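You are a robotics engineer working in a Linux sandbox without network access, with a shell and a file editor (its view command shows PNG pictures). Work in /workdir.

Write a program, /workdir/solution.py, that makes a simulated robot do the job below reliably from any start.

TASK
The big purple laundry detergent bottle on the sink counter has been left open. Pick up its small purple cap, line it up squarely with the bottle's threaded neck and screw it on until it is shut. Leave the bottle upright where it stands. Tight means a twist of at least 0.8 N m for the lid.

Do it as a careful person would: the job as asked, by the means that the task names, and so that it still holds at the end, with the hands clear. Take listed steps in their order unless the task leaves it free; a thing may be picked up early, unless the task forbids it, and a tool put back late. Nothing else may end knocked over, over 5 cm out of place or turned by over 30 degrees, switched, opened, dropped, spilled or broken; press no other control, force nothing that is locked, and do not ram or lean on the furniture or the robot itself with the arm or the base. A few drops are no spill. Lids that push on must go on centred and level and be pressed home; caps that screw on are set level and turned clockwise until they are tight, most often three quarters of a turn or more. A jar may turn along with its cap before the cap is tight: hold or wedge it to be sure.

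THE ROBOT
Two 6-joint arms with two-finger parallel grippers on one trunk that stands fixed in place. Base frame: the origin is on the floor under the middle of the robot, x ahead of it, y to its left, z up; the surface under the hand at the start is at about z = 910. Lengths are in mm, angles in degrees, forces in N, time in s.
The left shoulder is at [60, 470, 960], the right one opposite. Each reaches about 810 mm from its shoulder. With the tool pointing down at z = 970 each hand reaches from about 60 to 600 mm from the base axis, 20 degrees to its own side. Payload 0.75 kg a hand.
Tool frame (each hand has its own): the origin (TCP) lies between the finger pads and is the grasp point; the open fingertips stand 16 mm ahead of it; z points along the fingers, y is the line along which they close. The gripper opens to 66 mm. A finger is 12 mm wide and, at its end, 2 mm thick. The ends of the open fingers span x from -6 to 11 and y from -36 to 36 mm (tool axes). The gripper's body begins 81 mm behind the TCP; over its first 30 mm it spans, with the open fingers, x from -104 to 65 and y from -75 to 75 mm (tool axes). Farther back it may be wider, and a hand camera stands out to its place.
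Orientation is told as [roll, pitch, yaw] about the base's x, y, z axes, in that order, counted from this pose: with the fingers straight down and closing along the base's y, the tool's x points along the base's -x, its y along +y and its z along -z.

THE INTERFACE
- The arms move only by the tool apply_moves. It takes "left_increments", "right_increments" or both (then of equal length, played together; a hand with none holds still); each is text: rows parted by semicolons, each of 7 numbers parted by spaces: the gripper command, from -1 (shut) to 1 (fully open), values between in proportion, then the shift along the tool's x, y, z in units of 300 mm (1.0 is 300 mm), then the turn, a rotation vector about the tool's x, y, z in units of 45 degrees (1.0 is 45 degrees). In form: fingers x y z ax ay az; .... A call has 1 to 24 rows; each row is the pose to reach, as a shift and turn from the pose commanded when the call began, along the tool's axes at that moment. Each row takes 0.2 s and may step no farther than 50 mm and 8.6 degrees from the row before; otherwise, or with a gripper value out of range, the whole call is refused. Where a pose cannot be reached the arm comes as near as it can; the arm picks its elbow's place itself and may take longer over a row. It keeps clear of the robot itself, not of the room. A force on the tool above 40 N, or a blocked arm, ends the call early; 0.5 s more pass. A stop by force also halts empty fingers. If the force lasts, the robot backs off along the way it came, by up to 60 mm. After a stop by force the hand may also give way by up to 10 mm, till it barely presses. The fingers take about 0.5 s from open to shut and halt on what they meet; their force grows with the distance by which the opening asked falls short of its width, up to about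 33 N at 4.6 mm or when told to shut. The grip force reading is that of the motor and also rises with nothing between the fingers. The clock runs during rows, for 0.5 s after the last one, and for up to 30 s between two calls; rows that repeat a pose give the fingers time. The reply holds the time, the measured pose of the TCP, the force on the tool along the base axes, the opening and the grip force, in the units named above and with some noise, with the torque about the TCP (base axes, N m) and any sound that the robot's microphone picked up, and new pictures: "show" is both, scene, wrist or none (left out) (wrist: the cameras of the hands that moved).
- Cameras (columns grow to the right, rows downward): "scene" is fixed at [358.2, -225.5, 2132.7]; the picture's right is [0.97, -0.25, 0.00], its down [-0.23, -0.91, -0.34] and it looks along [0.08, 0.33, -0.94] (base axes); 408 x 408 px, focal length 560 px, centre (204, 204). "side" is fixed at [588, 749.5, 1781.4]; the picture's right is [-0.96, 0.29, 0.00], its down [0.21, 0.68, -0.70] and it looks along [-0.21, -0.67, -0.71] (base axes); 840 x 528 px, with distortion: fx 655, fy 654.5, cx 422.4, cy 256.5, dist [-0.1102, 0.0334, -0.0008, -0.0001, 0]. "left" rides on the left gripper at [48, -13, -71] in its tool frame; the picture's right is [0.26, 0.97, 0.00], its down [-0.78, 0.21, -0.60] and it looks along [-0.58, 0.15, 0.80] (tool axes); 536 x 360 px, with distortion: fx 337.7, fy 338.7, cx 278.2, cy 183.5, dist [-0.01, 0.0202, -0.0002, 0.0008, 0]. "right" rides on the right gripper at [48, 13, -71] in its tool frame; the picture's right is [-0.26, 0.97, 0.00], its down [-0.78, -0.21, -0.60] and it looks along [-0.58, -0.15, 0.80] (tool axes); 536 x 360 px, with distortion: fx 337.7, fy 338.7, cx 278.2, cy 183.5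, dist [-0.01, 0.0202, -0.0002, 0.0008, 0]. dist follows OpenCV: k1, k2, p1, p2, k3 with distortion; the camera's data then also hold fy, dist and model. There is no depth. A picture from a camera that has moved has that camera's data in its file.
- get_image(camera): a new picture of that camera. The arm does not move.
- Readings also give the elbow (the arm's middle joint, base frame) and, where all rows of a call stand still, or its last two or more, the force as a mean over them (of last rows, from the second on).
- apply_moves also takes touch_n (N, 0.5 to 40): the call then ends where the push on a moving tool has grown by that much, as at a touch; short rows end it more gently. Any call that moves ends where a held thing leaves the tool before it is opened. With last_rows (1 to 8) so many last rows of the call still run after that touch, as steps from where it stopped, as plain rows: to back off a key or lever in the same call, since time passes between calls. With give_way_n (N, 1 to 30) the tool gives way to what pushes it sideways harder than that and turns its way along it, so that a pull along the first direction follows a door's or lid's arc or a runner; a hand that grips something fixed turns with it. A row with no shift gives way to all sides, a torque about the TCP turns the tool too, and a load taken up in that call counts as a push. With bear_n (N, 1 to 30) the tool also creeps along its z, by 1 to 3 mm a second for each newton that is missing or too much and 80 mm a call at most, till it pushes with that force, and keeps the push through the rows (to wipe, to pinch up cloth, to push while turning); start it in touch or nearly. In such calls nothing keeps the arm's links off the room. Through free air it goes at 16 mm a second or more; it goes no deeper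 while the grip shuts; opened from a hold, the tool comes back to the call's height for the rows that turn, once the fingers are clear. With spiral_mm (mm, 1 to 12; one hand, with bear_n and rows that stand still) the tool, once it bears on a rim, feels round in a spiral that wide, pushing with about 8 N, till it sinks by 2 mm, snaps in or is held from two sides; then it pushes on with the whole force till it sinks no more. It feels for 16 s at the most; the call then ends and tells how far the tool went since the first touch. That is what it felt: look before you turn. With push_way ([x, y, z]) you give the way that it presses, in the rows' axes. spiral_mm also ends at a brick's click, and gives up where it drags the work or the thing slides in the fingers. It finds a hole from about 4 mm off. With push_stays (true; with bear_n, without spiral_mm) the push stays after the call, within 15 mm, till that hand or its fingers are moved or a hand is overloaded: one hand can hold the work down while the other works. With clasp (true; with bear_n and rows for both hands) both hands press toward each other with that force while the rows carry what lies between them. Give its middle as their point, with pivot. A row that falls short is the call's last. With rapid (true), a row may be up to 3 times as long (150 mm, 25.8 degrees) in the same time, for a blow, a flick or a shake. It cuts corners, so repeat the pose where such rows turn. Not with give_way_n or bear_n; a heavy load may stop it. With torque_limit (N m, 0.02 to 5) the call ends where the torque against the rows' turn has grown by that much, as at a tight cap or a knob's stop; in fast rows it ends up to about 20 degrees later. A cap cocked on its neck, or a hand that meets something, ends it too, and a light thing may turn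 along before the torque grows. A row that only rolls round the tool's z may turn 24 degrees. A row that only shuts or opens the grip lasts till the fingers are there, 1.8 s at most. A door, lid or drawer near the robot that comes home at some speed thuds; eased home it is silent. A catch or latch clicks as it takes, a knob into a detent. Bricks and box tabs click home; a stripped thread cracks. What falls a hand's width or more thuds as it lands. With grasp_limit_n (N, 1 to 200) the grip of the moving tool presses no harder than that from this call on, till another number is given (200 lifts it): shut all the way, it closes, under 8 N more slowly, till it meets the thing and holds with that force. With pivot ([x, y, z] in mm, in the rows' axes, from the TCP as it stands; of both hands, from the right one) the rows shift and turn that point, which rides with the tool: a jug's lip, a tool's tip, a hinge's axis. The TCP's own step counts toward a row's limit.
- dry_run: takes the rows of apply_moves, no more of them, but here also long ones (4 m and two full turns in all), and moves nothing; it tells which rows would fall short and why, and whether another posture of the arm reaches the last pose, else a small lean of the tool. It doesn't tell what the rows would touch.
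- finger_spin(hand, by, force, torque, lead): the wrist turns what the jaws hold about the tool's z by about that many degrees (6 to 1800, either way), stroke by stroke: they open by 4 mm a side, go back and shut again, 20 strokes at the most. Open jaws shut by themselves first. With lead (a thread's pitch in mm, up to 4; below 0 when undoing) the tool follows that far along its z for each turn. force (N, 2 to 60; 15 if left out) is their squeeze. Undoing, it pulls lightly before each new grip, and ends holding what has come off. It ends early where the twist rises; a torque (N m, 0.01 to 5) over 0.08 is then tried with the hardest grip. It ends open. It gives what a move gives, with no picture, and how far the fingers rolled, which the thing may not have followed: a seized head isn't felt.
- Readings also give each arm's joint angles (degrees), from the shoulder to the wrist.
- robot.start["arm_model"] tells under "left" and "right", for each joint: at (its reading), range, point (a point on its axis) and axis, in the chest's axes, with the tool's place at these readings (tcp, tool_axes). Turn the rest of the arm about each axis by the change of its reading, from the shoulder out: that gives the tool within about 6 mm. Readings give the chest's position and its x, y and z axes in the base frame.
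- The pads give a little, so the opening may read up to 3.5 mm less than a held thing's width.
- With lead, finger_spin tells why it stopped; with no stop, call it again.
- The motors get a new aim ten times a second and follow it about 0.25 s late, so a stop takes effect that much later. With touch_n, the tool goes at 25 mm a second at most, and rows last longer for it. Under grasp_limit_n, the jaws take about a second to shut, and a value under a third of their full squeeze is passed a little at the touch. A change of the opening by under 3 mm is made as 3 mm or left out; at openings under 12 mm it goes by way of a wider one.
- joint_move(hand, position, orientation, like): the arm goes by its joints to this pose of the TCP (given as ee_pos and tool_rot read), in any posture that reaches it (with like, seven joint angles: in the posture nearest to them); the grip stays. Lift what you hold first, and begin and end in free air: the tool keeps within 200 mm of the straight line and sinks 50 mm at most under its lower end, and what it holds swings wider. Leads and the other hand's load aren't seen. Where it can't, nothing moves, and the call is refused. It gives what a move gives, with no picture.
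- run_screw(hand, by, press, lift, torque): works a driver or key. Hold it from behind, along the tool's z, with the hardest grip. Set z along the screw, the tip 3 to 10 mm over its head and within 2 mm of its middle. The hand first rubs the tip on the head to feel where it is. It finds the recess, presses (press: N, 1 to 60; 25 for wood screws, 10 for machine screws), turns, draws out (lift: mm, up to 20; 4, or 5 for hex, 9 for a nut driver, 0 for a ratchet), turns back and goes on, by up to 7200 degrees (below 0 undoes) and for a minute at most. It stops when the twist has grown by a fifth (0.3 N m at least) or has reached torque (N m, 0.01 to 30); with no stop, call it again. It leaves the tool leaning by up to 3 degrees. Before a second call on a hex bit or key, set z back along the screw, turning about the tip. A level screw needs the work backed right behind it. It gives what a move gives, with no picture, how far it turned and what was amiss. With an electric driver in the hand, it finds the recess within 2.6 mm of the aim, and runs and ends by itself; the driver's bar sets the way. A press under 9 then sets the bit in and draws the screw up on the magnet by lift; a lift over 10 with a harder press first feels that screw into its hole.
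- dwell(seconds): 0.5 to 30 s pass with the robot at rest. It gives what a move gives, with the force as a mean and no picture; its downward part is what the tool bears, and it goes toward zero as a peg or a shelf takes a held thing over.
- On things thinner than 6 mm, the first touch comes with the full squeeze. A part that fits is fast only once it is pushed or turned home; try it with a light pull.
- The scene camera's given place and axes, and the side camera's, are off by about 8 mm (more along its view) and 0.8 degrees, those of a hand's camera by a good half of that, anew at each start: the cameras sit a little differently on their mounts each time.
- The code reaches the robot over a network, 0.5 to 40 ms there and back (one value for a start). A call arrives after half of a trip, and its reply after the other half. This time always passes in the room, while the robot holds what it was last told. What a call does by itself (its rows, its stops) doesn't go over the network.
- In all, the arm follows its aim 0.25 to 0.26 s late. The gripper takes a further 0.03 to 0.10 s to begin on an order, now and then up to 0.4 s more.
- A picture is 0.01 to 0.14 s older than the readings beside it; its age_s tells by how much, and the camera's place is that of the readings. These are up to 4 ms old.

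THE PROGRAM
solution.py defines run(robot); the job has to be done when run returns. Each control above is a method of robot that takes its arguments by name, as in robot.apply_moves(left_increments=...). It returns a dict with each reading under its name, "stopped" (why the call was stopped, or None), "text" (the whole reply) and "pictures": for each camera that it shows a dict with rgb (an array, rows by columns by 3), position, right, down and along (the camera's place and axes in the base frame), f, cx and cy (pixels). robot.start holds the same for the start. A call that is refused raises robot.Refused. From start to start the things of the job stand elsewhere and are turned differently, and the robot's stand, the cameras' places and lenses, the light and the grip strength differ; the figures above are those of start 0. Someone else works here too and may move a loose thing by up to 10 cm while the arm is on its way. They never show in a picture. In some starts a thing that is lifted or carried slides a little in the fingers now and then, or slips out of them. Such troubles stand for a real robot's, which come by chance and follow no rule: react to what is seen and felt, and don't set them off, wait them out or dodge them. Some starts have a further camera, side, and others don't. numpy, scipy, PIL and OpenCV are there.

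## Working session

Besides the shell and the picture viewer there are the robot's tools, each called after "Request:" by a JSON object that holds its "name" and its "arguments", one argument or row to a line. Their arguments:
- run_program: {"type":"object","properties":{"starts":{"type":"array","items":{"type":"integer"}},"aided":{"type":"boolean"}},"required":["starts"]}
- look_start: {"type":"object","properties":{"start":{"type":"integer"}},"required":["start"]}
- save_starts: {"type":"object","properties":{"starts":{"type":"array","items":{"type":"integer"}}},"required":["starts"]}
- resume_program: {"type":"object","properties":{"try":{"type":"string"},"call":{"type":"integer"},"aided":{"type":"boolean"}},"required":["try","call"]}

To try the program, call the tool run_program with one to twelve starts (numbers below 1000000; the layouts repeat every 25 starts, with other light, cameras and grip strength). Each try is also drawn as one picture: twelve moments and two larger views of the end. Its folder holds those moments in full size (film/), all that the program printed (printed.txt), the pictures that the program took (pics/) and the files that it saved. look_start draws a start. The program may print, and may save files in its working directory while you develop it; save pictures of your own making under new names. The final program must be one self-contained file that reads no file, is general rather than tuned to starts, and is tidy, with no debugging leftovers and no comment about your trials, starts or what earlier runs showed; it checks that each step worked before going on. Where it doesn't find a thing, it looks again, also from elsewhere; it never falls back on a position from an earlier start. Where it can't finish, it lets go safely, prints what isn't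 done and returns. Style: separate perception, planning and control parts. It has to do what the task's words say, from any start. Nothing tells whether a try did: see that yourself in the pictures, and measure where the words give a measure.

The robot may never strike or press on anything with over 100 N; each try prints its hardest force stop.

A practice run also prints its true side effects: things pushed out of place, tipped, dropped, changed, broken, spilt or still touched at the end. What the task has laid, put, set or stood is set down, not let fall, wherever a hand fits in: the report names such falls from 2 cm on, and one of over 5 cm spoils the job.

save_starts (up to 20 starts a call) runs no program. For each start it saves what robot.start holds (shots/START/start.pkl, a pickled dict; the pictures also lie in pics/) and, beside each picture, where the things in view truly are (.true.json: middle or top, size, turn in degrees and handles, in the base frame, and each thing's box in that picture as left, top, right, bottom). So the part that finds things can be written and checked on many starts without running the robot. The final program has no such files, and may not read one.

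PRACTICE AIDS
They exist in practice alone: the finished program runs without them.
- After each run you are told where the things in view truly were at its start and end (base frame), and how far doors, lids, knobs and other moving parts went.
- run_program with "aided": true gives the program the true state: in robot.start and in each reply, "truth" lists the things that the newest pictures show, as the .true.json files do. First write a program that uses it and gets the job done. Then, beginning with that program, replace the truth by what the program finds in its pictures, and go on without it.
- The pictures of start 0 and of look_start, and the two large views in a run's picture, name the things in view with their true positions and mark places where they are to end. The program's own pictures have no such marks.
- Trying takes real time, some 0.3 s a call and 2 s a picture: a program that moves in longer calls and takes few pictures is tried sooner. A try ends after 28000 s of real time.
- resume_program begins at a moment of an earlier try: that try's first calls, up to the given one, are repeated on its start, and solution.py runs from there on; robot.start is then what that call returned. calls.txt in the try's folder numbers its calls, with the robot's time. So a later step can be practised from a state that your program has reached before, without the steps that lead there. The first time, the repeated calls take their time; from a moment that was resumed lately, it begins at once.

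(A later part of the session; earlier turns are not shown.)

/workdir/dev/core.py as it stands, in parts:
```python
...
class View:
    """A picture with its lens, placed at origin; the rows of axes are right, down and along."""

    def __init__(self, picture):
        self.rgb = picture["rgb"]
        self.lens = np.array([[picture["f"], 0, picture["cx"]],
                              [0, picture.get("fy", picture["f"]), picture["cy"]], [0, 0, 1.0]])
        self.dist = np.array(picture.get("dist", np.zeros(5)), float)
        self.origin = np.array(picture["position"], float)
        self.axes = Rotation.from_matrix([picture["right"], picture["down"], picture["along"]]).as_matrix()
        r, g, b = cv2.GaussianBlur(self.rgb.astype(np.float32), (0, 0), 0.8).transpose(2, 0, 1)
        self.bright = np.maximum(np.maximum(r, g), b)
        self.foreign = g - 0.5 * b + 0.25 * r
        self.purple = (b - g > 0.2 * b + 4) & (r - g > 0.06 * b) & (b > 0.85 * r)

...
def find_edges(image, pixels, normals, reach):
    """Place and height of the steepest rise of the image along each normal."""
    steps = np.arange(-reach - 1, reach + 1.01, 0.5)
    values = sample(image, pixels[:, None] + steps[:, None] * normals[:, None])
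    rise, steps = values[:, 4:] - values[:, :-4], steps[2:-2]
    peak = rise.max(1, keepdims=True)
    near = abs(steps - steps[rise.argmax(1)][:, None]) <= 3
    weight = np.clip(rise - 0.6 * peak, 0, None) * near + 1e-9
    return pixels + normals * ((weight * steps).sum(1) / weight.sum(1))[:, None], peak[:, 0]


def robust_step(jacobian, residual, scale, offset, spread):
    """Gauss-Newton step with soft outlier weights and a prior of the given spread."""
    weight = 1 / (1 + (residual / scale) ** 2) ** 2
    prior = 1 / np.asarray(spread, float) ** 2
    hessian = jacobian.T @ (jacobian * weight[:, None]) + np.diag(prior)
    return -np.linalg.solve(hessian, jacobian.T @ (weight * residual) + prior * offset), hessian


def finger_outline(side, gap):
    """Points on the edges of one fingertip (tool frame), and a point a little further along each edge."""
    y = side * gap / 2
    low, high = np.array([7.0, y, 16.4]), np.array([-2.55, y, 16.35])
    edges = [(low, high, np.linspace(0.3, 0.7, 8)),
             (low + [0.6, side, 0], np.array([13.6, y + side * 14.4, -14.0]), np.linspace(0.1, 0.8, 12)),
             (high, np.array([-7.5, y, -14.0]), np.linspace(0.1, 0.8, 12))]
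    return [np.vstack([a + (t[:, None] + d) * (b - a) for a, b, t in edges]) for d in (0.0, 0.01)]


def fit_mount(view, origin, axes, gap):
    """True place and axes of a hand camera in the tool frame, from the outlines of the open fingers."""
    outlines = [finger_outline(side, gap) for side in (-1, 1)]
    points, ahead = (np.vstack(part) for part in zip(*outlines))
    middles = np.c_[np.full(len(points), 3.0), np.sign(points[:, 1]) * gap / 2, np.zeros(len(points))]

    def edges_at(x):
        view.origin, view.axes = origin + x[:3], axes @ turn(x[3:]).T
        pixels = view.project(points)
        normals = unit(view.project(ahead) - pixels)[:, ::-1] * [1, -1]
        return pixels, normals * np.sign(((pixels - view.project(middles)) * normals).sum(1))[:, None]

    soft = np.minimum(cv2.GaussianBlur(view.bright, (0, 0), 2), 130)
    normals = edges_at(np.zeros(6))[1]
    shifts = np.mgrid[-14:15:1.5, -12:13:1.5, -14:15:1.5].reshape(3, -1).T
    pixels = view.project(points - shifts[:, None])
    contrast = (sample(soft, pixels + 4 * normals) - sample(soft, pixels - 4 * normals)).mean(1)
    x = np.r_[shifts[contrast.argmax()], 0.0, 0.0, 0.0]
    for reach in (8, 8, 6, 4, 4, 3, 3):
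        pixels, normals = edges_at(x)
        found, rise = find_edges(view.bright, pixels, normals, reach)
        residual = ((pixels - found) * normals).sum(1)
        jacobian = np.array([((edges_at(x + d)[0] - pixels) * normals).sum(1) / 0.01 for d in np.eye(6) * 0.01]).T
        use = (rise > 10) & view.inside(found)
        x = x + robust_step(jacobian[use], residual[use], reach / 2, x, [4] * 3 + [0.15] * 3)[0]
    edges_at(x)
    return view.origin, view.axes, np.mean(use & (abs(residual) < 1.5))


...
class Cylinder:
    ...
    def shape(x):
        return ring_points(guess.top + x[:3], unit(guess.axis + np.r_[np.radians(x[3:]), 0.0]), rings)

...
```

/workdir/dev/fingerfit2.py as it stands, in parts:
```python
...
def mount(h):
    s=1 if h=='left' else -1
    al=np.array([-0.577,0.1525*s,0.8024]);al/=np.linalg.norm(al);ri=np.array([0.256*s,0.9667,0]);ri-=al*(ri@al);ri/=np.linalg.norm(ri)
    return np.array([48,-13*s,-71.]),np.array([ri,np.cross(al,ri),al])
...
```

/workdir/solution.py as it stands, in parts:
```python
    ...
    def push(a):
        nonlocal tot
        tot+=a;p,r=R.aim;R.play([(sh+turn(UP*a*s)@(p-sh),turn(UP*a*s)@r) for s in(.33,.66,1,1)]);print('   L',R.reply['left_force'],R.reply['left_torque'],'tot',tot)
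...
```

```bash
mkdir -p /workdir/dev/src; cd /workdir/dev/src; cat > 1_head.py <<'E'
"""Screw the purple cap onto the open detergent bottle.

The right hand picks the cap up and passes it to the left hand, which sets it on the neck and turns it
stroke by stroke. The bottle slides easily, so for the tight twist the right hand holds it by its handle;
afterwards the bottle is put back as it stood. Lengths are in mm, angles in degrees.
"""
from dataclasses import dataclass, field

import cv2
import numpy as np
from scipy.ndimage import distance_transform_edt, map_coordinates
from scipy.spatial.transform import Rotation

COUNTER = 910.0
CAP_RADIUS, CAP_HEIGHT = 29.0, 40.0
NECK_RADIUS = 25.9
# Heights over the bottle's foot: the rim that shows, the top of the thread, the top of the seated cap.
RIM_HEIGHT, THREAD_TOP, SEATED_TOP = 252.0, 283.0, 289.0
BOTTLE_RADIUS, HANDLE_OFFSET, HANDLE_HEIGHT, HANDLE_RADIUS = 83.0, 66.5, 165.0, 11.0
# Outlines of round things as (depth under the top, radius).
CAP_RINGS = ((0.0, CAP_RADIUS - 1.5), (1.5, CAP_RADIUS), (CAP_HEIGHT, CAP_RADIUS))
SEATED_RINGS = CAP_RINGS[:2] + ((30.0, CAP_RADIUS),)
NECK_RINGS = ((0.0, NECK_RADIUS), (7.0, NECK_RADIUS))
# Oval sections of the body as (height, middle, half length, half width, cut); x runs toward the handle.
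BODY_SECTIONS = ((252, 0, 26, 26, 26), (244, 0, 26, 26, 26), (232, -1, 32, 30, 31), (224, -5, 40, 32, 32),
                 (212, -5, 57, 36, 24), (197, 0, 78, 43, 22), (187, 0, 82, 46, 22), (122, 0, 82, 46, 22),
                 (114, 0, 82, 46, 78), (102, 0, 82.5, 46, 83), (0, 0, 82.5, 46, 83))
HANDLE_LINE = ((28, 213), (52, 208), (64, 198), (HANDLE_OFFSET, 187), (HANDLE_OFFSET, 117))


# ---------------------------------------------------------------------------------------------- geometry

UP = np.array([0.0, 0.0, 1.0])
LEVEL = np.array([1.0, 1.0, 0.0])
FINGERS_DOWN = np.diag([-1.0, 1.0, -1.0])


def norm(v):
    return np.linalg.norm(v, axis=-1)


def unit(v):
    return v / norm(v)[..., None]


def wrap(angle):
    return (angle + 180) % 360 - 180


def turn(vector):
    """Rotation matrix of a rotation vector."""
    return Rotation.from_rotvec(vector, degrees=True).as_matrix()


def turn_vector(matrix):
    return Rotation.from_matrix(matrix).as_rotvec(degrees=True)


def direction(heading):
    return np.array([np.cos(np.radians(heading)), np.sin(np.radians(heading)), 0.0])


def heading_of(v):
    return np.degrees(np.arctan2(v[1], v[0]))


def slant(heading, dip):
    """Tool axes with level jaws, the fingers along heading and dip degrees below the horizon."""
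    return turn(UP * heading) @ turn([0.0, dip - 90.0, 0.0]) @ FINGERS_DOWN


def circle(centre, axis, radius, count=72):
    a = unit(np.cross(axis, [1.0, 0.0, 0.0] if abs(axis[0]) < 0.9 else [0.0, 1.0, 0.0]))
    t = np.linspace(0, 2 * np.pi, count, endpoint=False)[:, None]
    return centre + radius * (np.cos(t) * a + np.sin(t) * np.cross(axis, a))


@dataclass
class Cylinder:
    """A round thing: the middle of its top, its axis, and the share of its outline that was seen."""
    top: np.ndarray
    axis: np.ndarray = field(default_factory=UP.copy)
    seen: float = 0.0


@dataclass
class Bottle:
    """The middle of the bottle's foot, the heading of its handle, and how well its shape was matched."""
    foot: np.ndarray
    yaw: float = 0.0
    match: float = 0.0

    @property
    def handle(self):
        return self.foot + HANDLE_OFFSET * direction(self.yaw) + HANDLE_HEIGHT * UP


E
cat > 2_perception.py <<'E'
# -------------------------------------------------------------------------------------------- perception

class View:
    """A picture with its lens, placed at origin; the rows of axes are right, down and along."""

    def __init__(self, picture):
        self.rgb = picture["rgb"]
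        self.lens = np.array([[picture["f"], 0, picture["cx"]],
                              [0, picture.get("fy", picture["f"]), picture["cy"]], [0, 0, 1.0]])
        self.dist = np.array(picture.get("dist", np.zeros(5)), float)
        self.origin = np.array(picture["position"], float)
        self.axes = Rotation.from_matrix([picture["right"], picture["down"], picture["along"]]).as_matrix()
        r, g, b = cv2.GaussianBlur(self.rgb.astype(np.float32), (0, 0), 0.8).transpose(2, 0, 1)
        self.bright = np.maximum(np.maximum(r, g), b)
        self.foreign = g - 0.5 * b + 0.25 * r
        self.warmth = (np.minimum(r, 1.5 * g) - b - 2 * np.maximum(g - r, 0)) / (r + b + 1)
        self.purple = (b - g > 0.2 * b + 4) & (r - g > 0.06 * b) & (b > 0.85 * r)
        self.dark = (self.bright < 70) & ~self.purple

    def project(self, points):
        c = (np.asarray(points) - self.origin) @ self.axes.T
        n = c[..., :2] / np.maximum(c[..., 2:], 1.0)
        x, y = n[..., 0], n[..., 1]
        k1, k2, p1, p2, k3 = self.dist
        s = np.minimum(x * x + y * y, 1.5)
        radial = 1 + s * (k1 + s * (k2 + s * k3))
        u = x * radial + 2 * p1 * x * y + p2 * (s + 2 * x * x)
        v = y * radial + p1 * (s + 2 * y * y) + 2 * p2 * x * y
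        return np.stack([u, v], -1) * np.diag(self.lens)[:2] + self.lens[:2, 2]

    def rays(self, pixels):
        n = cv2.undistortPoints(np.asarray(pixels, float).reshape(-1, 1, 2), self.lens, self.dist)[:, 0]
        return unit(np.c_[n, np.ones(len(n))] @ self.axes)

    def inside(self, pixels, margin=3):
        return ((pixels >= margin) & (pixels <= np.array(self.rgb.shape[1::-1]) - 1 - margin)).all(-1)


def sample(image, pixels):
    return map_coordinates(image.astype(np.float32, copy=False), [pixels[..., 1], pixels[..., 0]],
                           order=1, mode="nearest")


def find_edges(image, pixels, normals, reach):
    """Place and height of the steepest rise of the image along each normal."""
    steps = np.arange(-reach - 1, reach + 1.01, 0.5)
    values = sample(image, pixels[:, None] + steps[:, None] * normals[:, None])
    rise, steps = values[:, 4:] - values[:, :-4], steps[2:-2]
    peak = rise.max(1, keepdims=True)
    near = abs(steps - steps[rise.argmax(1)][:, None]) <= 3
    weight = np.clip(rise - 0.6 * peak, 0, None) * near + 1e-9
    return pixels + normals * ((weight * steps).sum(1) / weight.sum(1))[:, None], peak[:, 0]


def robust_step(jacobian, residual, scale, offset, spread):
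    """Gauss-Newton step with soft outlier weights and a prior of the given spread."""
    weight = 1 / (1 + (residual / scale) ** 2) ** 2
    prior = 1 / np.asarray(spread, float) ** 2
    hessian = jacobian.T @ (jacobian * weight[:, None]) + np.diag(prior)
    return -np.linalg.solve(hessian, jacobian.T @ (weight * residual) + prior * offset), hessian


def finger_outline(side, gap):
    """Points on the edges of one fingertip (tool frame), and a point a little further along each edge."""
    y = side * gap / 2
    low, high = np.array([7.0, y, 16.4]), np.array([-2.55, y, 16.35])
    edges = [(low, high, np.linspace(0.3, 0.7, 8)),
             (low + [0.6, side, 0], np.array([13.6, y + side * 14.4, -14.0]), np.linspace(0.1, 0.8, 12)),
             (high, np.array([-7.5, y, -14.0]), np.linspace(0.1, 0.8, 12))]
    return [np.vstack([a + (t[:, None] + d) * (b - a) for a, b, t in edges]) for d in (0.0, 0.01)]


def fit_mount(view, origin, axes, gap):
    """True place and axes of a hand camera in the tool frame, from the outlines of the open fingers."""
    outlines = [finger_outline(side, gap) for side in (-1, 1)]
    points, ahead = (np.vstack(part) for part in zip(*outlines))
    middles = np.c_[np.full(len(points), 3.0), np.sign(points[:, 1]) * gap / 2, np.zeros(len(points))]

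    def edges_at(x):
        view.origin, view.axes = origin + x[:3], axes @ turn(x[3:]).T
        pixels = view.project(points)
        normals = unit(view.project(ahead) - pixels)[:, ::-1] * [1, -1]
        return pixels, normals * np.sign(((pixels - view.project(middles)) * normals).sum(1))[:, None]

    soft = np.minimum(cv2.GaussianBlur(view.bright, (0, 0), 2), 130)
    normals = edges_at(np.zeros(6))[1]
    shifts = np.mgrid[-14:15:1.5, -12:13:1.5, -14:15:1.5].reshape(3, -1).T
    pixels = view.project(points - shifts[:, None])
    contrast = (sample(soft, pixels + 4 * normals) - sample(soft, pixels - 4 * normals)).mean(1)
    x = np.r_[shifts[contrast.argmax()], 0.0, 0.0, 0.0]
    for reach in (8, 8, 6, 4, 4, 3, 3):
        pixels, normals = edges_at(x)
        found, rise = find_edges(view.bright, pixels, normals, reach)
        residual = ((pixels - found) * normals).sum(1)
        jacobian = np.array([((edges_at(x + d)[0] - pixels) * normals).sum(1) / 0.01 for d in np.eye(6) * 0.01]).T
        use = (rise > 10) & view.inside(found)
        x = x + robust_step(jacobian[use], residual[use], reach / 2, x, [4] * 3 + [0.15] * 3)[0]
    edges_at(x)
    return view.origin, view.axes, np.mean(use & (abs(residual) < 1.5))


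def level_correction(view, spread=3.0):
    """Turn that brings the room's straight edges in the picture onto the base axes, and its covariance."""
    found = cv2.createLineSegmentDetector().detect(cv2.cvtColor(view.rgb, cv2.COLOR_RGB2GRAY))[0]
    ends = np.zeros((0, 2, 2)) if found is None else found.reshape(-1, 2, 2)
    near = cv2.dilate((view.purple | (cv2.medianBlur(view.rgb.max(2), 9) < 60)).astype(np.uint8), np.ones((7, 7)))
    length = norm(ends[:, 0] - ends[:, 1])
    keep = (length > 14) & (sample(near, ends.mean(1)) < 0.5)
    if keep.sum() < 4:
        return np.zeros(3), np.eye(3) * spread ** 2
    a, b, length = view.rays(ends[keep, 0]), view.rays(ends[keep, 1]), length[keep]
    planes, middles, rows = unit(np.cross(a, b)), unit(a + b), np.arange(len(a))
    trust = np.sqrt(np.minimum(length, 60) ** 1.5 / 300) / 0.5
    x = np.zeros(3)
    for scale in (6, 4, 3, 2, 1.5, 1, 1, 0.8, 0.8, 0.8):
        normals = planes @ turn(x).T
        lever = np.sqrt(np.clip(1 - (middles @ turn(x).T) ** 2, 0.05, 1))
        axis = abs(normals / lever).argmin(1)
        gain = trust / lever[rows, axis]
        step, hessian = robust_step(np.cross(normals, np.eye(3)[axis]) * gain[:, None],
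                                    np.degrees(normals[rows, axis]) * gain, scale * trust, x, [spread] * 3)
        x = x + step
    return x, np.linalg.inv(hessian)


def ring_points(top, axis, rings):
    return np.vstack([circle(top - depth * axis, axis, radius) for depth, radius in rings])


def outline_of(corners, rings, count=120):
    """Weights that turn a round thing's projected corners into even points on its outline, and the normals.

    The lower edge belongs to the outline only for the loose cap.
    """
    a = cv2.convexHull(corners.astype(np.float32), returnPoints=False)[:, 0]
    b = np.roll(a, -1)
    if rings is not CAP_RINGS:
        keep = np.minimum(a, b) < len(corners) - len(corners) // len(rings)
        a, b = a[keep], b[keep]
    length = norm(corners[b] - corners[a])
    along = np.linspace(0, length.sum(), count + 2)[1:-1]
    edge = np.searchsorted(np.cumsum(length), along)
    share = (np.cumsum(length)[edge] - along) / length[edge]
    weights = np.zeros((count, len(corners)))
    weights[np.arange(count), a[edge]], weights[np.arange(count), b[edge]] = share, 1 - share
    normals = unit(corners[b[edge]] - corners[a[edge]])[:, ::-1] * [1, -1]
    outward = np.sign(((weights @ corners - corners.mean(0)) * normals).sum(1))
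    return weights, normals * outward[:, None]


def search_cylinder(view, guess, rings, span):
    """The place within span of the guess where the outline best parts purple from the rest."""
    corners = view.project(ring_points(guess.top, guess.axis, rings))
    weights, normals = outline_of(corners, rings, 60)
    middle, distance = view.project(guess.top), norm(guess.top - view.origin)
    per_mm = view.lens[0, 0] / distance
    steps = np.arange(-span, span + 0.1, 1.5) * per_mm
    shifts = np.stack(np.meshgrid(steps, steps), -1).reshape(-1, 2)
    band = max(1.5, 1.8 * per_mm) * normals
    best = -np.inf, guess.top
    for farther in np.linspace(-1, 1, 7) * min(span, 0.25 * distance):
        pixels = middle + (weights @ corners - middle) * distance / (distance + farther) + shifts[:, None]
        contrast = (sample(view.purple, pixels - band) - sample(view.purple, pixels + band)) * view.inside(pixels)
        score = contrast.mean(1) - 0.05 * np.hypot(norm(shifts) / per_mm, farther) / span
        if score.max() > best[0]:
            best = score.max(), view.origin + (distance + farther) * view.rays(middle + shifts[score.argmax()])[0]
    return Cylinder(best[1], guess.axis)


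def fit_cylinder(view, guess, rings, tilt_spread=0.01, spread=20.0):
    """Fit a purple round thing's outline to the picture's edges, from a close guess."""
    def corners_at(x):
        return view.project(ring_points(guess.top + x[:3], unit(guess.axis + np.r_[np.radians(x[3:]), 0]), rings))

    x = np.zeros(5)
    per_mm = view.lens[0, 0] / norm(guess.top - view.origin)
    for reach in np.geomspace(max(3 * per_mm, 3), 3, 6).tolist() + [3, 3]:
        weights, normals = outline_of(corners_at(x), rings)
        pixels = weights @ corners_at(x)
        found, rise = find_edges(view.foreign, pixels, normals, reach)
        within = np.maximum(*(sample(view.purple, found - depth * normals) for depth in (3, 2.5 * per_mm)))
        use = view.inside(found, 4) & (rise > 12) & (within > 0.5) & (sample(view.purple, found + 4 * normals) < 0.5)
        if use.sum() < 10:
            return Cylinder(guess.top, guess.axis)
        residual = ((pixels - found) * normals).sum(1)[use]
        jacobian = np.array([((weights @ corners_at(x + d) - pixels) * normals).sum(1)[use] / 0.01
                             for d in np.eye(5) * 0.01]).T
        x = x + robust_step(jacobian, residual, reach / 2, x, [spread] * 3 + [tilt_spread] * 2)[0]
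    return Cylinder(guess.top + x[:3], unit(guess.axis + np.r_[np.radians(x[3:]), 0]),
                    np.sum(abs(residual) < 1.5) / len(pixels))


def locate_cylinder(view, guess, rings, span, tilt_spread=0.01):
    if (guess.top - view.origin) @ view.axes[2] < 40:
        return Cylinder(guess.top, guess.axis)
    return fit_cylinder(view, search_cylinder(view, guess, rings, span), rings, tilt_spread)


def bottle_parts():
    """The bottle as convex clouds of points; the last one is the seated cap."""
    t = np.linspace(0, 2 * np.pi, 24, endpoint=False)
    body = [np.c_[np.minimum(middle + length * np.cos(t), cut), width * np.sin(t), np.full(24, height)]
            for height, middle, length, width, cut in BODY_SECTIONS]
    ball = np.vstack([circle(np.zeros(3), axis, HANDLE_RADIUS, 8) for axis in np.eye(3)])
    handle = [ball + [x, 0, z] for x, z in HANDLE_LINE]
    cap = [circle(UP * (SEATED_TOP - depth), UP, CAP_RADIUS, 24) for depth in (0, CAP_HEIGHT)]
    return np.array([np.vstack(pair) for chain in (body, handle, cap) for pair in zip(chain, chain[1:])])


BOTTLE_PARTS = bottle_parts()


def silhouette(view, foot, yaw, capped=False):
    parts = (BOTTLE_PARTS if capped else BOTTLE_PARTS[:-1]) @ turn(UP * yaw).T + foot
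    mask = np.zeros(view.purple.shape, np.uint8)
    for pixels in np.round(np.clip(view.project(parts), -2000, 2000) * 8).astype(np.int32):
        cv2.fillConvexPoly(mask, cv2.convexHull(pixels), 1, cv2.LINE_8, 3)
    return mask


def climb(score, x, steps):
    """Walk uphill by the given steps, either way; gives the score and the place."""
    best, better = score(x), True
    while better:
        better = False
        for step in np.vstack([steps, -steps]):
            value = score(x + step)
            if value > best:
                best, x, better = value, x + step, True
    return best, x


def fit_bottle(views, foot, yaws, capped=False):
    """The yaw whose silhouette best covers the purple in all views, and the place seen in the first.

    Each view may see the bottle at a place of its own. What the dark arms hide counts for nothing.
    """
    scores, feet = np.zeros((len(views), len(yaws))), np.zeros((len(views), len(yaws), 3))
    for k, view in enumerate(views):
        weight = np.where(view.purple, 1.0, np.where(view.dark, 0.0, -0.6)).astype(np.float32)
        ahead = heading_of(foot - view.origin)
        steps = np.array([direction(ahead + 90), 2 * direction(ahead), UP])
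        steps = steps[:2] if view.origin[2] > COUNTER + 600 else steps
        area, x = max(1, silhouette(view, foot, 0.0, capped).sum()), foot
        for i, yaw in enumerate(yaws):
            for size in (8, 4, 2, 1) if i == 0 else (2, 1):
                scores[k, i], x = climb(lambda p: weight[silhouette(view, p, yaw, capped) > 0].sum() / area,
                                        x, size * steps)
            feet[k, i] = x
    best = scores.sum(0).argmax()
    covered = silhouette(views[0], feet[0, best], yaws[best], capped) > 0
    match = (covered & views[0].purple).sum() / max(1, (covered & ~views[0].dark).sum())
    return Bottle(feet[0, best], wrap(yaws[best]), match)


def purple_patches(view, mask, height):
    """Area and place of each patch of the mask if it lay at that height, the largest first."""
    mask = cv2.morphologyEx(mask.astype(np.uint8), cv2.MORPH_OPEN, np.ones((3, 3)))
    stats, middles = cv2.connectedComponentsWithStats(mask)[2:]
    patches = []
    for area, middle in zip(stats[1:, cv2.CC_STAT_AREA], middles[1:]):
        ray = view.rays(middle)[0]
        if ray[2] < -0.1:
            distance = (height - view.origin[2]) / ray[2]
            patches.append((area * (distance / view.lens[0, 0]) ** 2, view.origin + distance * ray))
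    return sorted(patches, key=lambda patch: -patch[0])


def find_bottle(view):
    """The open bottle anywhere in the picture, or None."""
    patches = purple_patches(view, view.purple, COUNTER + 150)
    if not patches or patches[0][0] < 4000:
        return None
    bottle = fit_bottle([view], patches[0][1] - 150 * UP, np.arange(0, 360, 15))
    return bottle if bottle.match > 0.4 else None


def find_cap(view, bottle, guesses=()):
    """The cap standing on the counter, anywhere in the picture or near one of the guesses, or None."""
    taken = cv2.dilate(silhouette(view, bottle.foot, bottle.yaw), np.ones((5, 5))) > 0
    places = [place + UP * CAP_HEIGHT / 2 for mask in (view.purple, view.purple & ~taken)
              for area, place in purple_patches(view, mask, COUNTER + CAP_HEIGHT / 2) if 900 < area < 7000]
    best = Cylinder(np.zeros(3))
    for place in [*guesses, *places[:6]]:
        cap = locate_cylinder(view, Cylinder(place), CAP_RINGS, 25)
        if cap.seen > best.seen:
            best = cap
        if best.seen > 0.7:
            break
    return best if best.seen > 0.35 else None


def clutter_around(view, foot):
    """Points on the counter round the bottle, relative to it, where something other than bare wood is seen."""
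    offsets = np.stack(np.meshgrid(*[np.arange(-150.0, 151, 5)] * 2, [0.0]), -1)[:, :, 0]
    pixels = view.project(foot + offsets)
    hidden = (sample(cv2.dilate((view.purple | view.dark).astype(np.uint8), np.ones((7, 7))), pixels) > 0)
    hidden |= ~view.inside(pixels)
    if hidden.all():
        return np.zeros((0, 3))
    warmth = sample(view.warmth, pixels)
    bare = warmth > 0.6 * np.percentile(warmth[~hidden], 75)
    nearest = distance_transform_edt(hidden, return_distances=False, return_indices=True)
    return offsets[~bare[tuple(nearest)]]


E
cat > 3_planning.py <<'E'
# ---------------------------------------------------------------------------------------------- planning

class Linkage:
    """Kinematics of one arm. A planar arm keeps its forearm unrolled, so its hand heads away from the shoulder."""
    ELBOW, ROLL, LEAST_BEND = 2, 3, 21.0

    def __init__(self, start, hand, planar):
        model, chest = start["arm_model"][hand], np.array(start["chest position"])
        self.joints = [i for i, axis in enumerate(model["axis"]) if np.any(axis)]
        self.planar = planar
        self.zero = np.array(model["at"])[self.joints]
        self.points = np.array(model["point"])[self.joints] + chest
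        self.axes = unit(np.array(model["axis"])[self.joints])
        self.tcp = np.array(model["tcp"]) + chest
        self.tool = Rotation.from_matrix(np.transpose(model["tool_axes"])).as_matrix()
        self.shoulder = self.points[1]
        self.hand = norm(self.tcp - self.points[4])
        length = norm(self.points[2] - self.points[1]) + norm(self.points[4] - self.points[2])
        self.reach = length * np.cos(np.radians(self.LEAST_BEND / 2))

    def forward(self, angles):
        """The tool's position and axes, and their rates per degree of each joint."""
        rotation, shift, axes, points = np.eye(3), np.zeros(3), [], []
        for axis, point, step in zip(self.axes, self.points, turn(self.axes * (angles - self.zero)[:, None])):
            axes.append(rotation @ axis)
            points.append(rotation @ point + shift)
            rotation, shift = rotation @ step, shift + rotation @ (point - step @ point)
        position = rotation @ self.tcp + shift
        rates = np.c_[np.radians(np.cross(axes, position - np.array(points))), axes].T
        return position, rotation @ self.tool, rates

    def inverse(self, position, axes, seed, offsets=0.0, exact=False):
        """Joint readings near the seed that give this pose when the joints are off by offsets."""
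        angles = np.array(seed, float)
        for _ in range(30):
            p, r, rates = self.forward(angles + offsets)
            miss = np.r_[position - p, turn_vector(axes @ r.T)]
            if self.planar and not exact:
                angles[self.ROLL], rates[:, self.ROLL], rates[5], miss[5] = 0, 0, 0, 0
            step = np.linalg.solve(rates.T @ rates + 0.01 * np.eye(6), rates.T @ miss)
            if not exact and angles[self.ELBOW] + step[self.ELBOW] < self.LEAST_BEND:
                bend = self.LEAST_BEND - angles[self.ELBOW]
                miss, rates[:, self.ELBOW] = miss - bend * rates[:, self.ELBOW], 0
                rates[3:], miss[3:] = 10 * rates[3:], 10 * miss[3:]
                step = np.linalg.solve(rates.T @ rates + 0.01 * np.eye(6), rates.T @ miss)
                step[self.ELBOW] = bend
            angles += step / max(1, abs(step).max() / 10)
            if abs(step).max() < 0.005:
                break
        return angles

    def heading(self, point):
        return heading_of(point - self.shoulder)

    def distance(self, point):
        return norm((point - self.shoulder) * LEVEL)

    def slack(self, position, axes):
        """How far the wrist is from the end of its reach."""
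        return self.reach - norm(position - self.hand * axes[:, 2] - self.shoulder)

    def facing(self, point, dip, back=0.0):
        """The pose that heads from the shoulder to the point and stays back short of it."""
        return point - back * direction(self.heading(point)), slant(self.heading(point), dip)


def rest_pose(links, swing=0.0):
    """Over the counter's front, clear of everything and facing the wall."""
    position = links.shoulder * [0, 0.85, 0] + [400.0, 0.0, COUNTER + 320]
    return position, slant(links.heading(position) + swing, 35)


def watch_pose(links, foot):
    """From here the right hand's camera has the whole bottle between and under the fingers."""
    aside = 30 * direction(links.heading(foot) + 90)
    return links.facing(foot + aside + UP * 215, 44, 260)


def screwing_dip(links, foot):
    """The farther the bottle, the flatter the hand has to lie."""
    return np.interp(links.distance(foot), [500, 670], [28, 15])


def widest_swing(links, position, dip):
    """How far the hand can swing to either side about the cap."""
    heading = links.heading(position)
    return next((s for s in range(35, 15, -1) if links.slack(position, slant(heading + s, dip)) > 8), 15)


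def holding_dip(links, handle):
    """Hand and forearm nearly in line are stiffest against a sideways push."""
    return np.interp(links.distance(handle), [620, 760], [10, 0])


def turning_shift(links, foot, clutter, farthest=45):
    """The short shift after which the bottle turns freely and its handle comes within the arm's reach."""
    shifts = np.stack(np.meshgrid(*[np.arange(-farthest, farthest + 1, 3.0)] * 2, [0.0]), -1).reshape(-1, 3)
    shifts = shifts[norm(shifts) <= farthest]
    touched = np.clip(BOTTLE_RADIUS + 15 - norm(clutter - shifts[:, None]), 0, None).sum(1)
    beyond = np.clip(links.distance(foot + shifts) - HANDLE_OFFSET - 765, 0, None)
    return shifts[np.argmin(0.2 * touched + beyond ** 2 + 0.3 * norm(shifts))]


def handle_angle(links, bottle):
    """How far the bottle has to turn clockwise for its handle to face the arm."""
    return wrap(bottle.yaw - links.heading(bottle.foot) - 180)


E
cat > 4_arm.py <<'E'
# ----------------------------------------------------------------------------------------------- control

class Trouble(Exception):
    """A step did not work."""


def nominal_mount(picture, position, axes):
    """A hand camera's given place and axes in the tool frame."""
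    view = View(picture)
    return axes.T @ (view.origin - position), view.axes @ axes


class Arm:
    """One arm, driven by its joints.

    The joints truly stand a little off their readings; these offsets are learnt from the room's straight edges
    in the hand's pictures. They also stick short of their command; that lag is learnt for either way.
    """
    DEAD_BAND = np.array([0.04, 0.05, 0.07, 0.2, 0.12, 0.2])

    def __init__(self, robot, readings, hand, planar=False):
        self.robot, self.readings, self.hand = robot, readings, hand
        self.links = Linkage(robot.start, hand, planar)
        self.mount = nominal_mount(robot.start["pictures"][hand], *self.read_pose())
        self.offsets, self.doubt = np.zeros(9), np.diag([1.5] * 6 + [0.5] * 3) ** 2
        self.lag = np.array([[-0.1, -1.8, -0.7, -0.3, -0.6, -0.2], [0.1, 0.45, 0.4, 0.3, 0.2, 0.2]])
        self.rising = np.ones(6, int)
        self.grip = 1.0
        self.goal = self.aim = self.angles()

    def reading(self, name):
        return np.array(self.readings[f"{self.hand}_{name}"], float)

    def read_pose(self):
        axes = Rotation.from_euler("xyz", self.reading("tool_rot"), degrees=True).as_matrix() @ FINGERS_DOWN
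        return self.reading("ee_pos"), axes

    def angles(self):
        """The joint angles, refined by the finer reading of the tool's pose."""
        return self.links.inverse(*self.read_pose(), self.reading("joint angles")[self.links.joints], exact=True)

    def pose(self, angles=None):
        """Where the tool truly is, or would be at these joint readings."""
        position, axes, _ = self.links.forward((self.angles() if angles is None else angles) + self.offsets[:6])
        return position, axes @ turn(self.offsets[6:])

    def gap(self):
        return float(self.reading("finger_gap"))

    def holds_cap(self):
        return 2 * CAP_RADIUS - 8 < self.gap() < 2 * CAP_RADIUS + 2

    def sync(self):
        """Make the present pose the commanded one."""
        self.goal = self.aim = self.angles()
        try:
            self.readings.update(self.robot.joint_move(hand=self.hand, position=self.reading("ee_pos").tolist(),
                                                       orientation=self.reading("tool_rot").tolist()))
        except self.robot.Refused:
            pass

    def command(self, aims, **options):
        """Send joint commands as rows; tells whether they all ran."""
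        rows = []
        for a, b in zip([self.aim, *aims], aims):
            (p, r, _), (q, s, _) = self.links.forward(a), self.links.forward(b)
            count = 1 + int(max(norm(q - p) / 40, norm(turn_vector(s @ r.T)) / 7))
            rows += [a + (b - a) * k / count for k in range(1, count + 1)]
        for first in range(0, len(rows), 24):
            origin, axes, _ = self.links.forward(self.aim)
            part = rows[first:first + 24]
            numbers = [[self.grip, *((p - origin) @ axes / 300), *(turn_vector(axes.T @ r) / 45)]
                       for p, r, _ in map(self.links.forward, part)]
            text = "; ".join(" ".join(f"{v:.5f}" for v in row) for row in numbers)
            reply = self.robot.apply_moves(**{self.hand + "_increments": text}, **options)
            self.readings.update(reply)
            self.aim = part[-1]
            if reply["stopped"]:
                self.goal = self.aim = self.angles()
                return False
            if "out of reach" in reply["text"]:
                self.sync()
                return False
        return True

    def _lag_scale(self, angles):
        """The shoulder sticks the more, the farther out the wrist is."""
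        position, axes, _ = self.links.forward(angles)
        return np.array([1, self.links.distance(position - self.links.hand * axes[:, 2]) / 450, 1, 1, 1, 1])

    def drive(self, path, loaded=False, hold=2):
        """Run through joint readings. Unless the hand is loaded, learn the lags from where the joints stop."""
        last = self.goal if loaded else self.angles()
        aims, asked, each = [], np.zeros(6, bool), np.arange(6)
        for angles in path:
            moved = abs(angles - last) > self.DEAD_BAND
            self.rising = np.where(moved, angles > last, self.rising)
            last, asked = np.where(moved, angles, last), asked | moved
            aims.append(np.where(asked, angles + self.lag[self.rising, each] * self._lag_scale(angles), self.aim))
        self.goal = path[-1]
        if not self.command(aims + aims[-1:] * hold):
            return False
        if not loaded:
            lag = np.clip((self.aim - self.angles()) / self._lag_scale(self.goal), -3.5, 3.5)
            self.lag[self.rising[asked], each[asked]] = lag[asked]
        return True

    def follow(self, poses, **options):
        path = [self.goal]
        for position, axes in poses:
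            path.append(self.links.inverse(position, axes @ turn(self.offsets[6:]).T, path[-1], self.offsets[:6]))
        return self.drive(path[1:], **options)

    def move(self, position, axes=None, step=22.0, **options):
        """Go in a straight line, by step a row."""
        start, start_axes = self.pose(self.goal)
        change = np.zeros(3) if axes is None else turn_vector(axes @ start_axes.T)
        count = 1 + int(max(norm(position - start) / step, norm(change) / 5))
        return self.follow([(start + (position - start) * s, turn(change * s) @ start_axes)
                            for s in np.arange(1, count + 1) / count], **options)

    def go(self, position, axes=None, step=22.0, within=1.5):
        """Move through free air and close in on the pose."""
        for _ in range(3):
            if self.move(position, axes, step):
                break
        for _ in range(4):
            if norm(self.pose(self.goal)[0] - self.pose()[0]) < within:
                break
            self.drive([self.goal])
        if norm(position - self.pose()[0]) > within + 15:
            raise Trouble(f"the {self.hand} hand did not get to its place")

    def relax(self):
        """Stop pushing: ask for the pose that the hand is in."""
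        self.goal = self.angles()
        self.command([self.goal + self.lag.mean(0) * self._lag_scale(self.goal)] * 2)

    def set_grip(self, grip):
        self.grip = grip
        for _ in range(2):
            if self.command([self.aim]):
                break

    def _picture(self):
        self.command([self.aim], show="wrist")
        return View(self.readings["pictures"][self.hand])

    def _place(self, view):
        position, axes = self.pose()
        view.origin, view.axes = position + axes @ self.mount[0], self.mount[1] @ axes.T
        return view

    def look(self):
        """A picture from the hand's camera; the room's edges in it refine the joint offsets."""
        view = self._place(self._picture())
        correction, noise = level_correction(view)
        _, axes, rates = self.links.forward(self.angles() + self.offsets[:6])
        rates = np.c_[rates[3:], axes]
        self.doubt = self.doubt + np.eye(9) * 0.05 ** 2
        inverse = np.linalg.inv(rates @ self.doubt @ rates.T + noise)
        if np.trace(noise) < 1 and correction @ inverse @ correction < 40:
            gain = self.doubt @ rates.T @ inverse
            self.offsets, self.doubt = self.offsets + gain @ correction, self.doubt - gain @ rates @ self.doubt
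        return self._place(view)

    def calibrate(self):
        """Find how the camera sits on the hand; tells whether the fingers showed well enough."""
        *mount, seen = fit_mount(self._picture(), *self.mount, self.gap())
        if seen > 0.6:
            self.mount = mount
        return seen > 0.6


E
```

```text
(no output)
```

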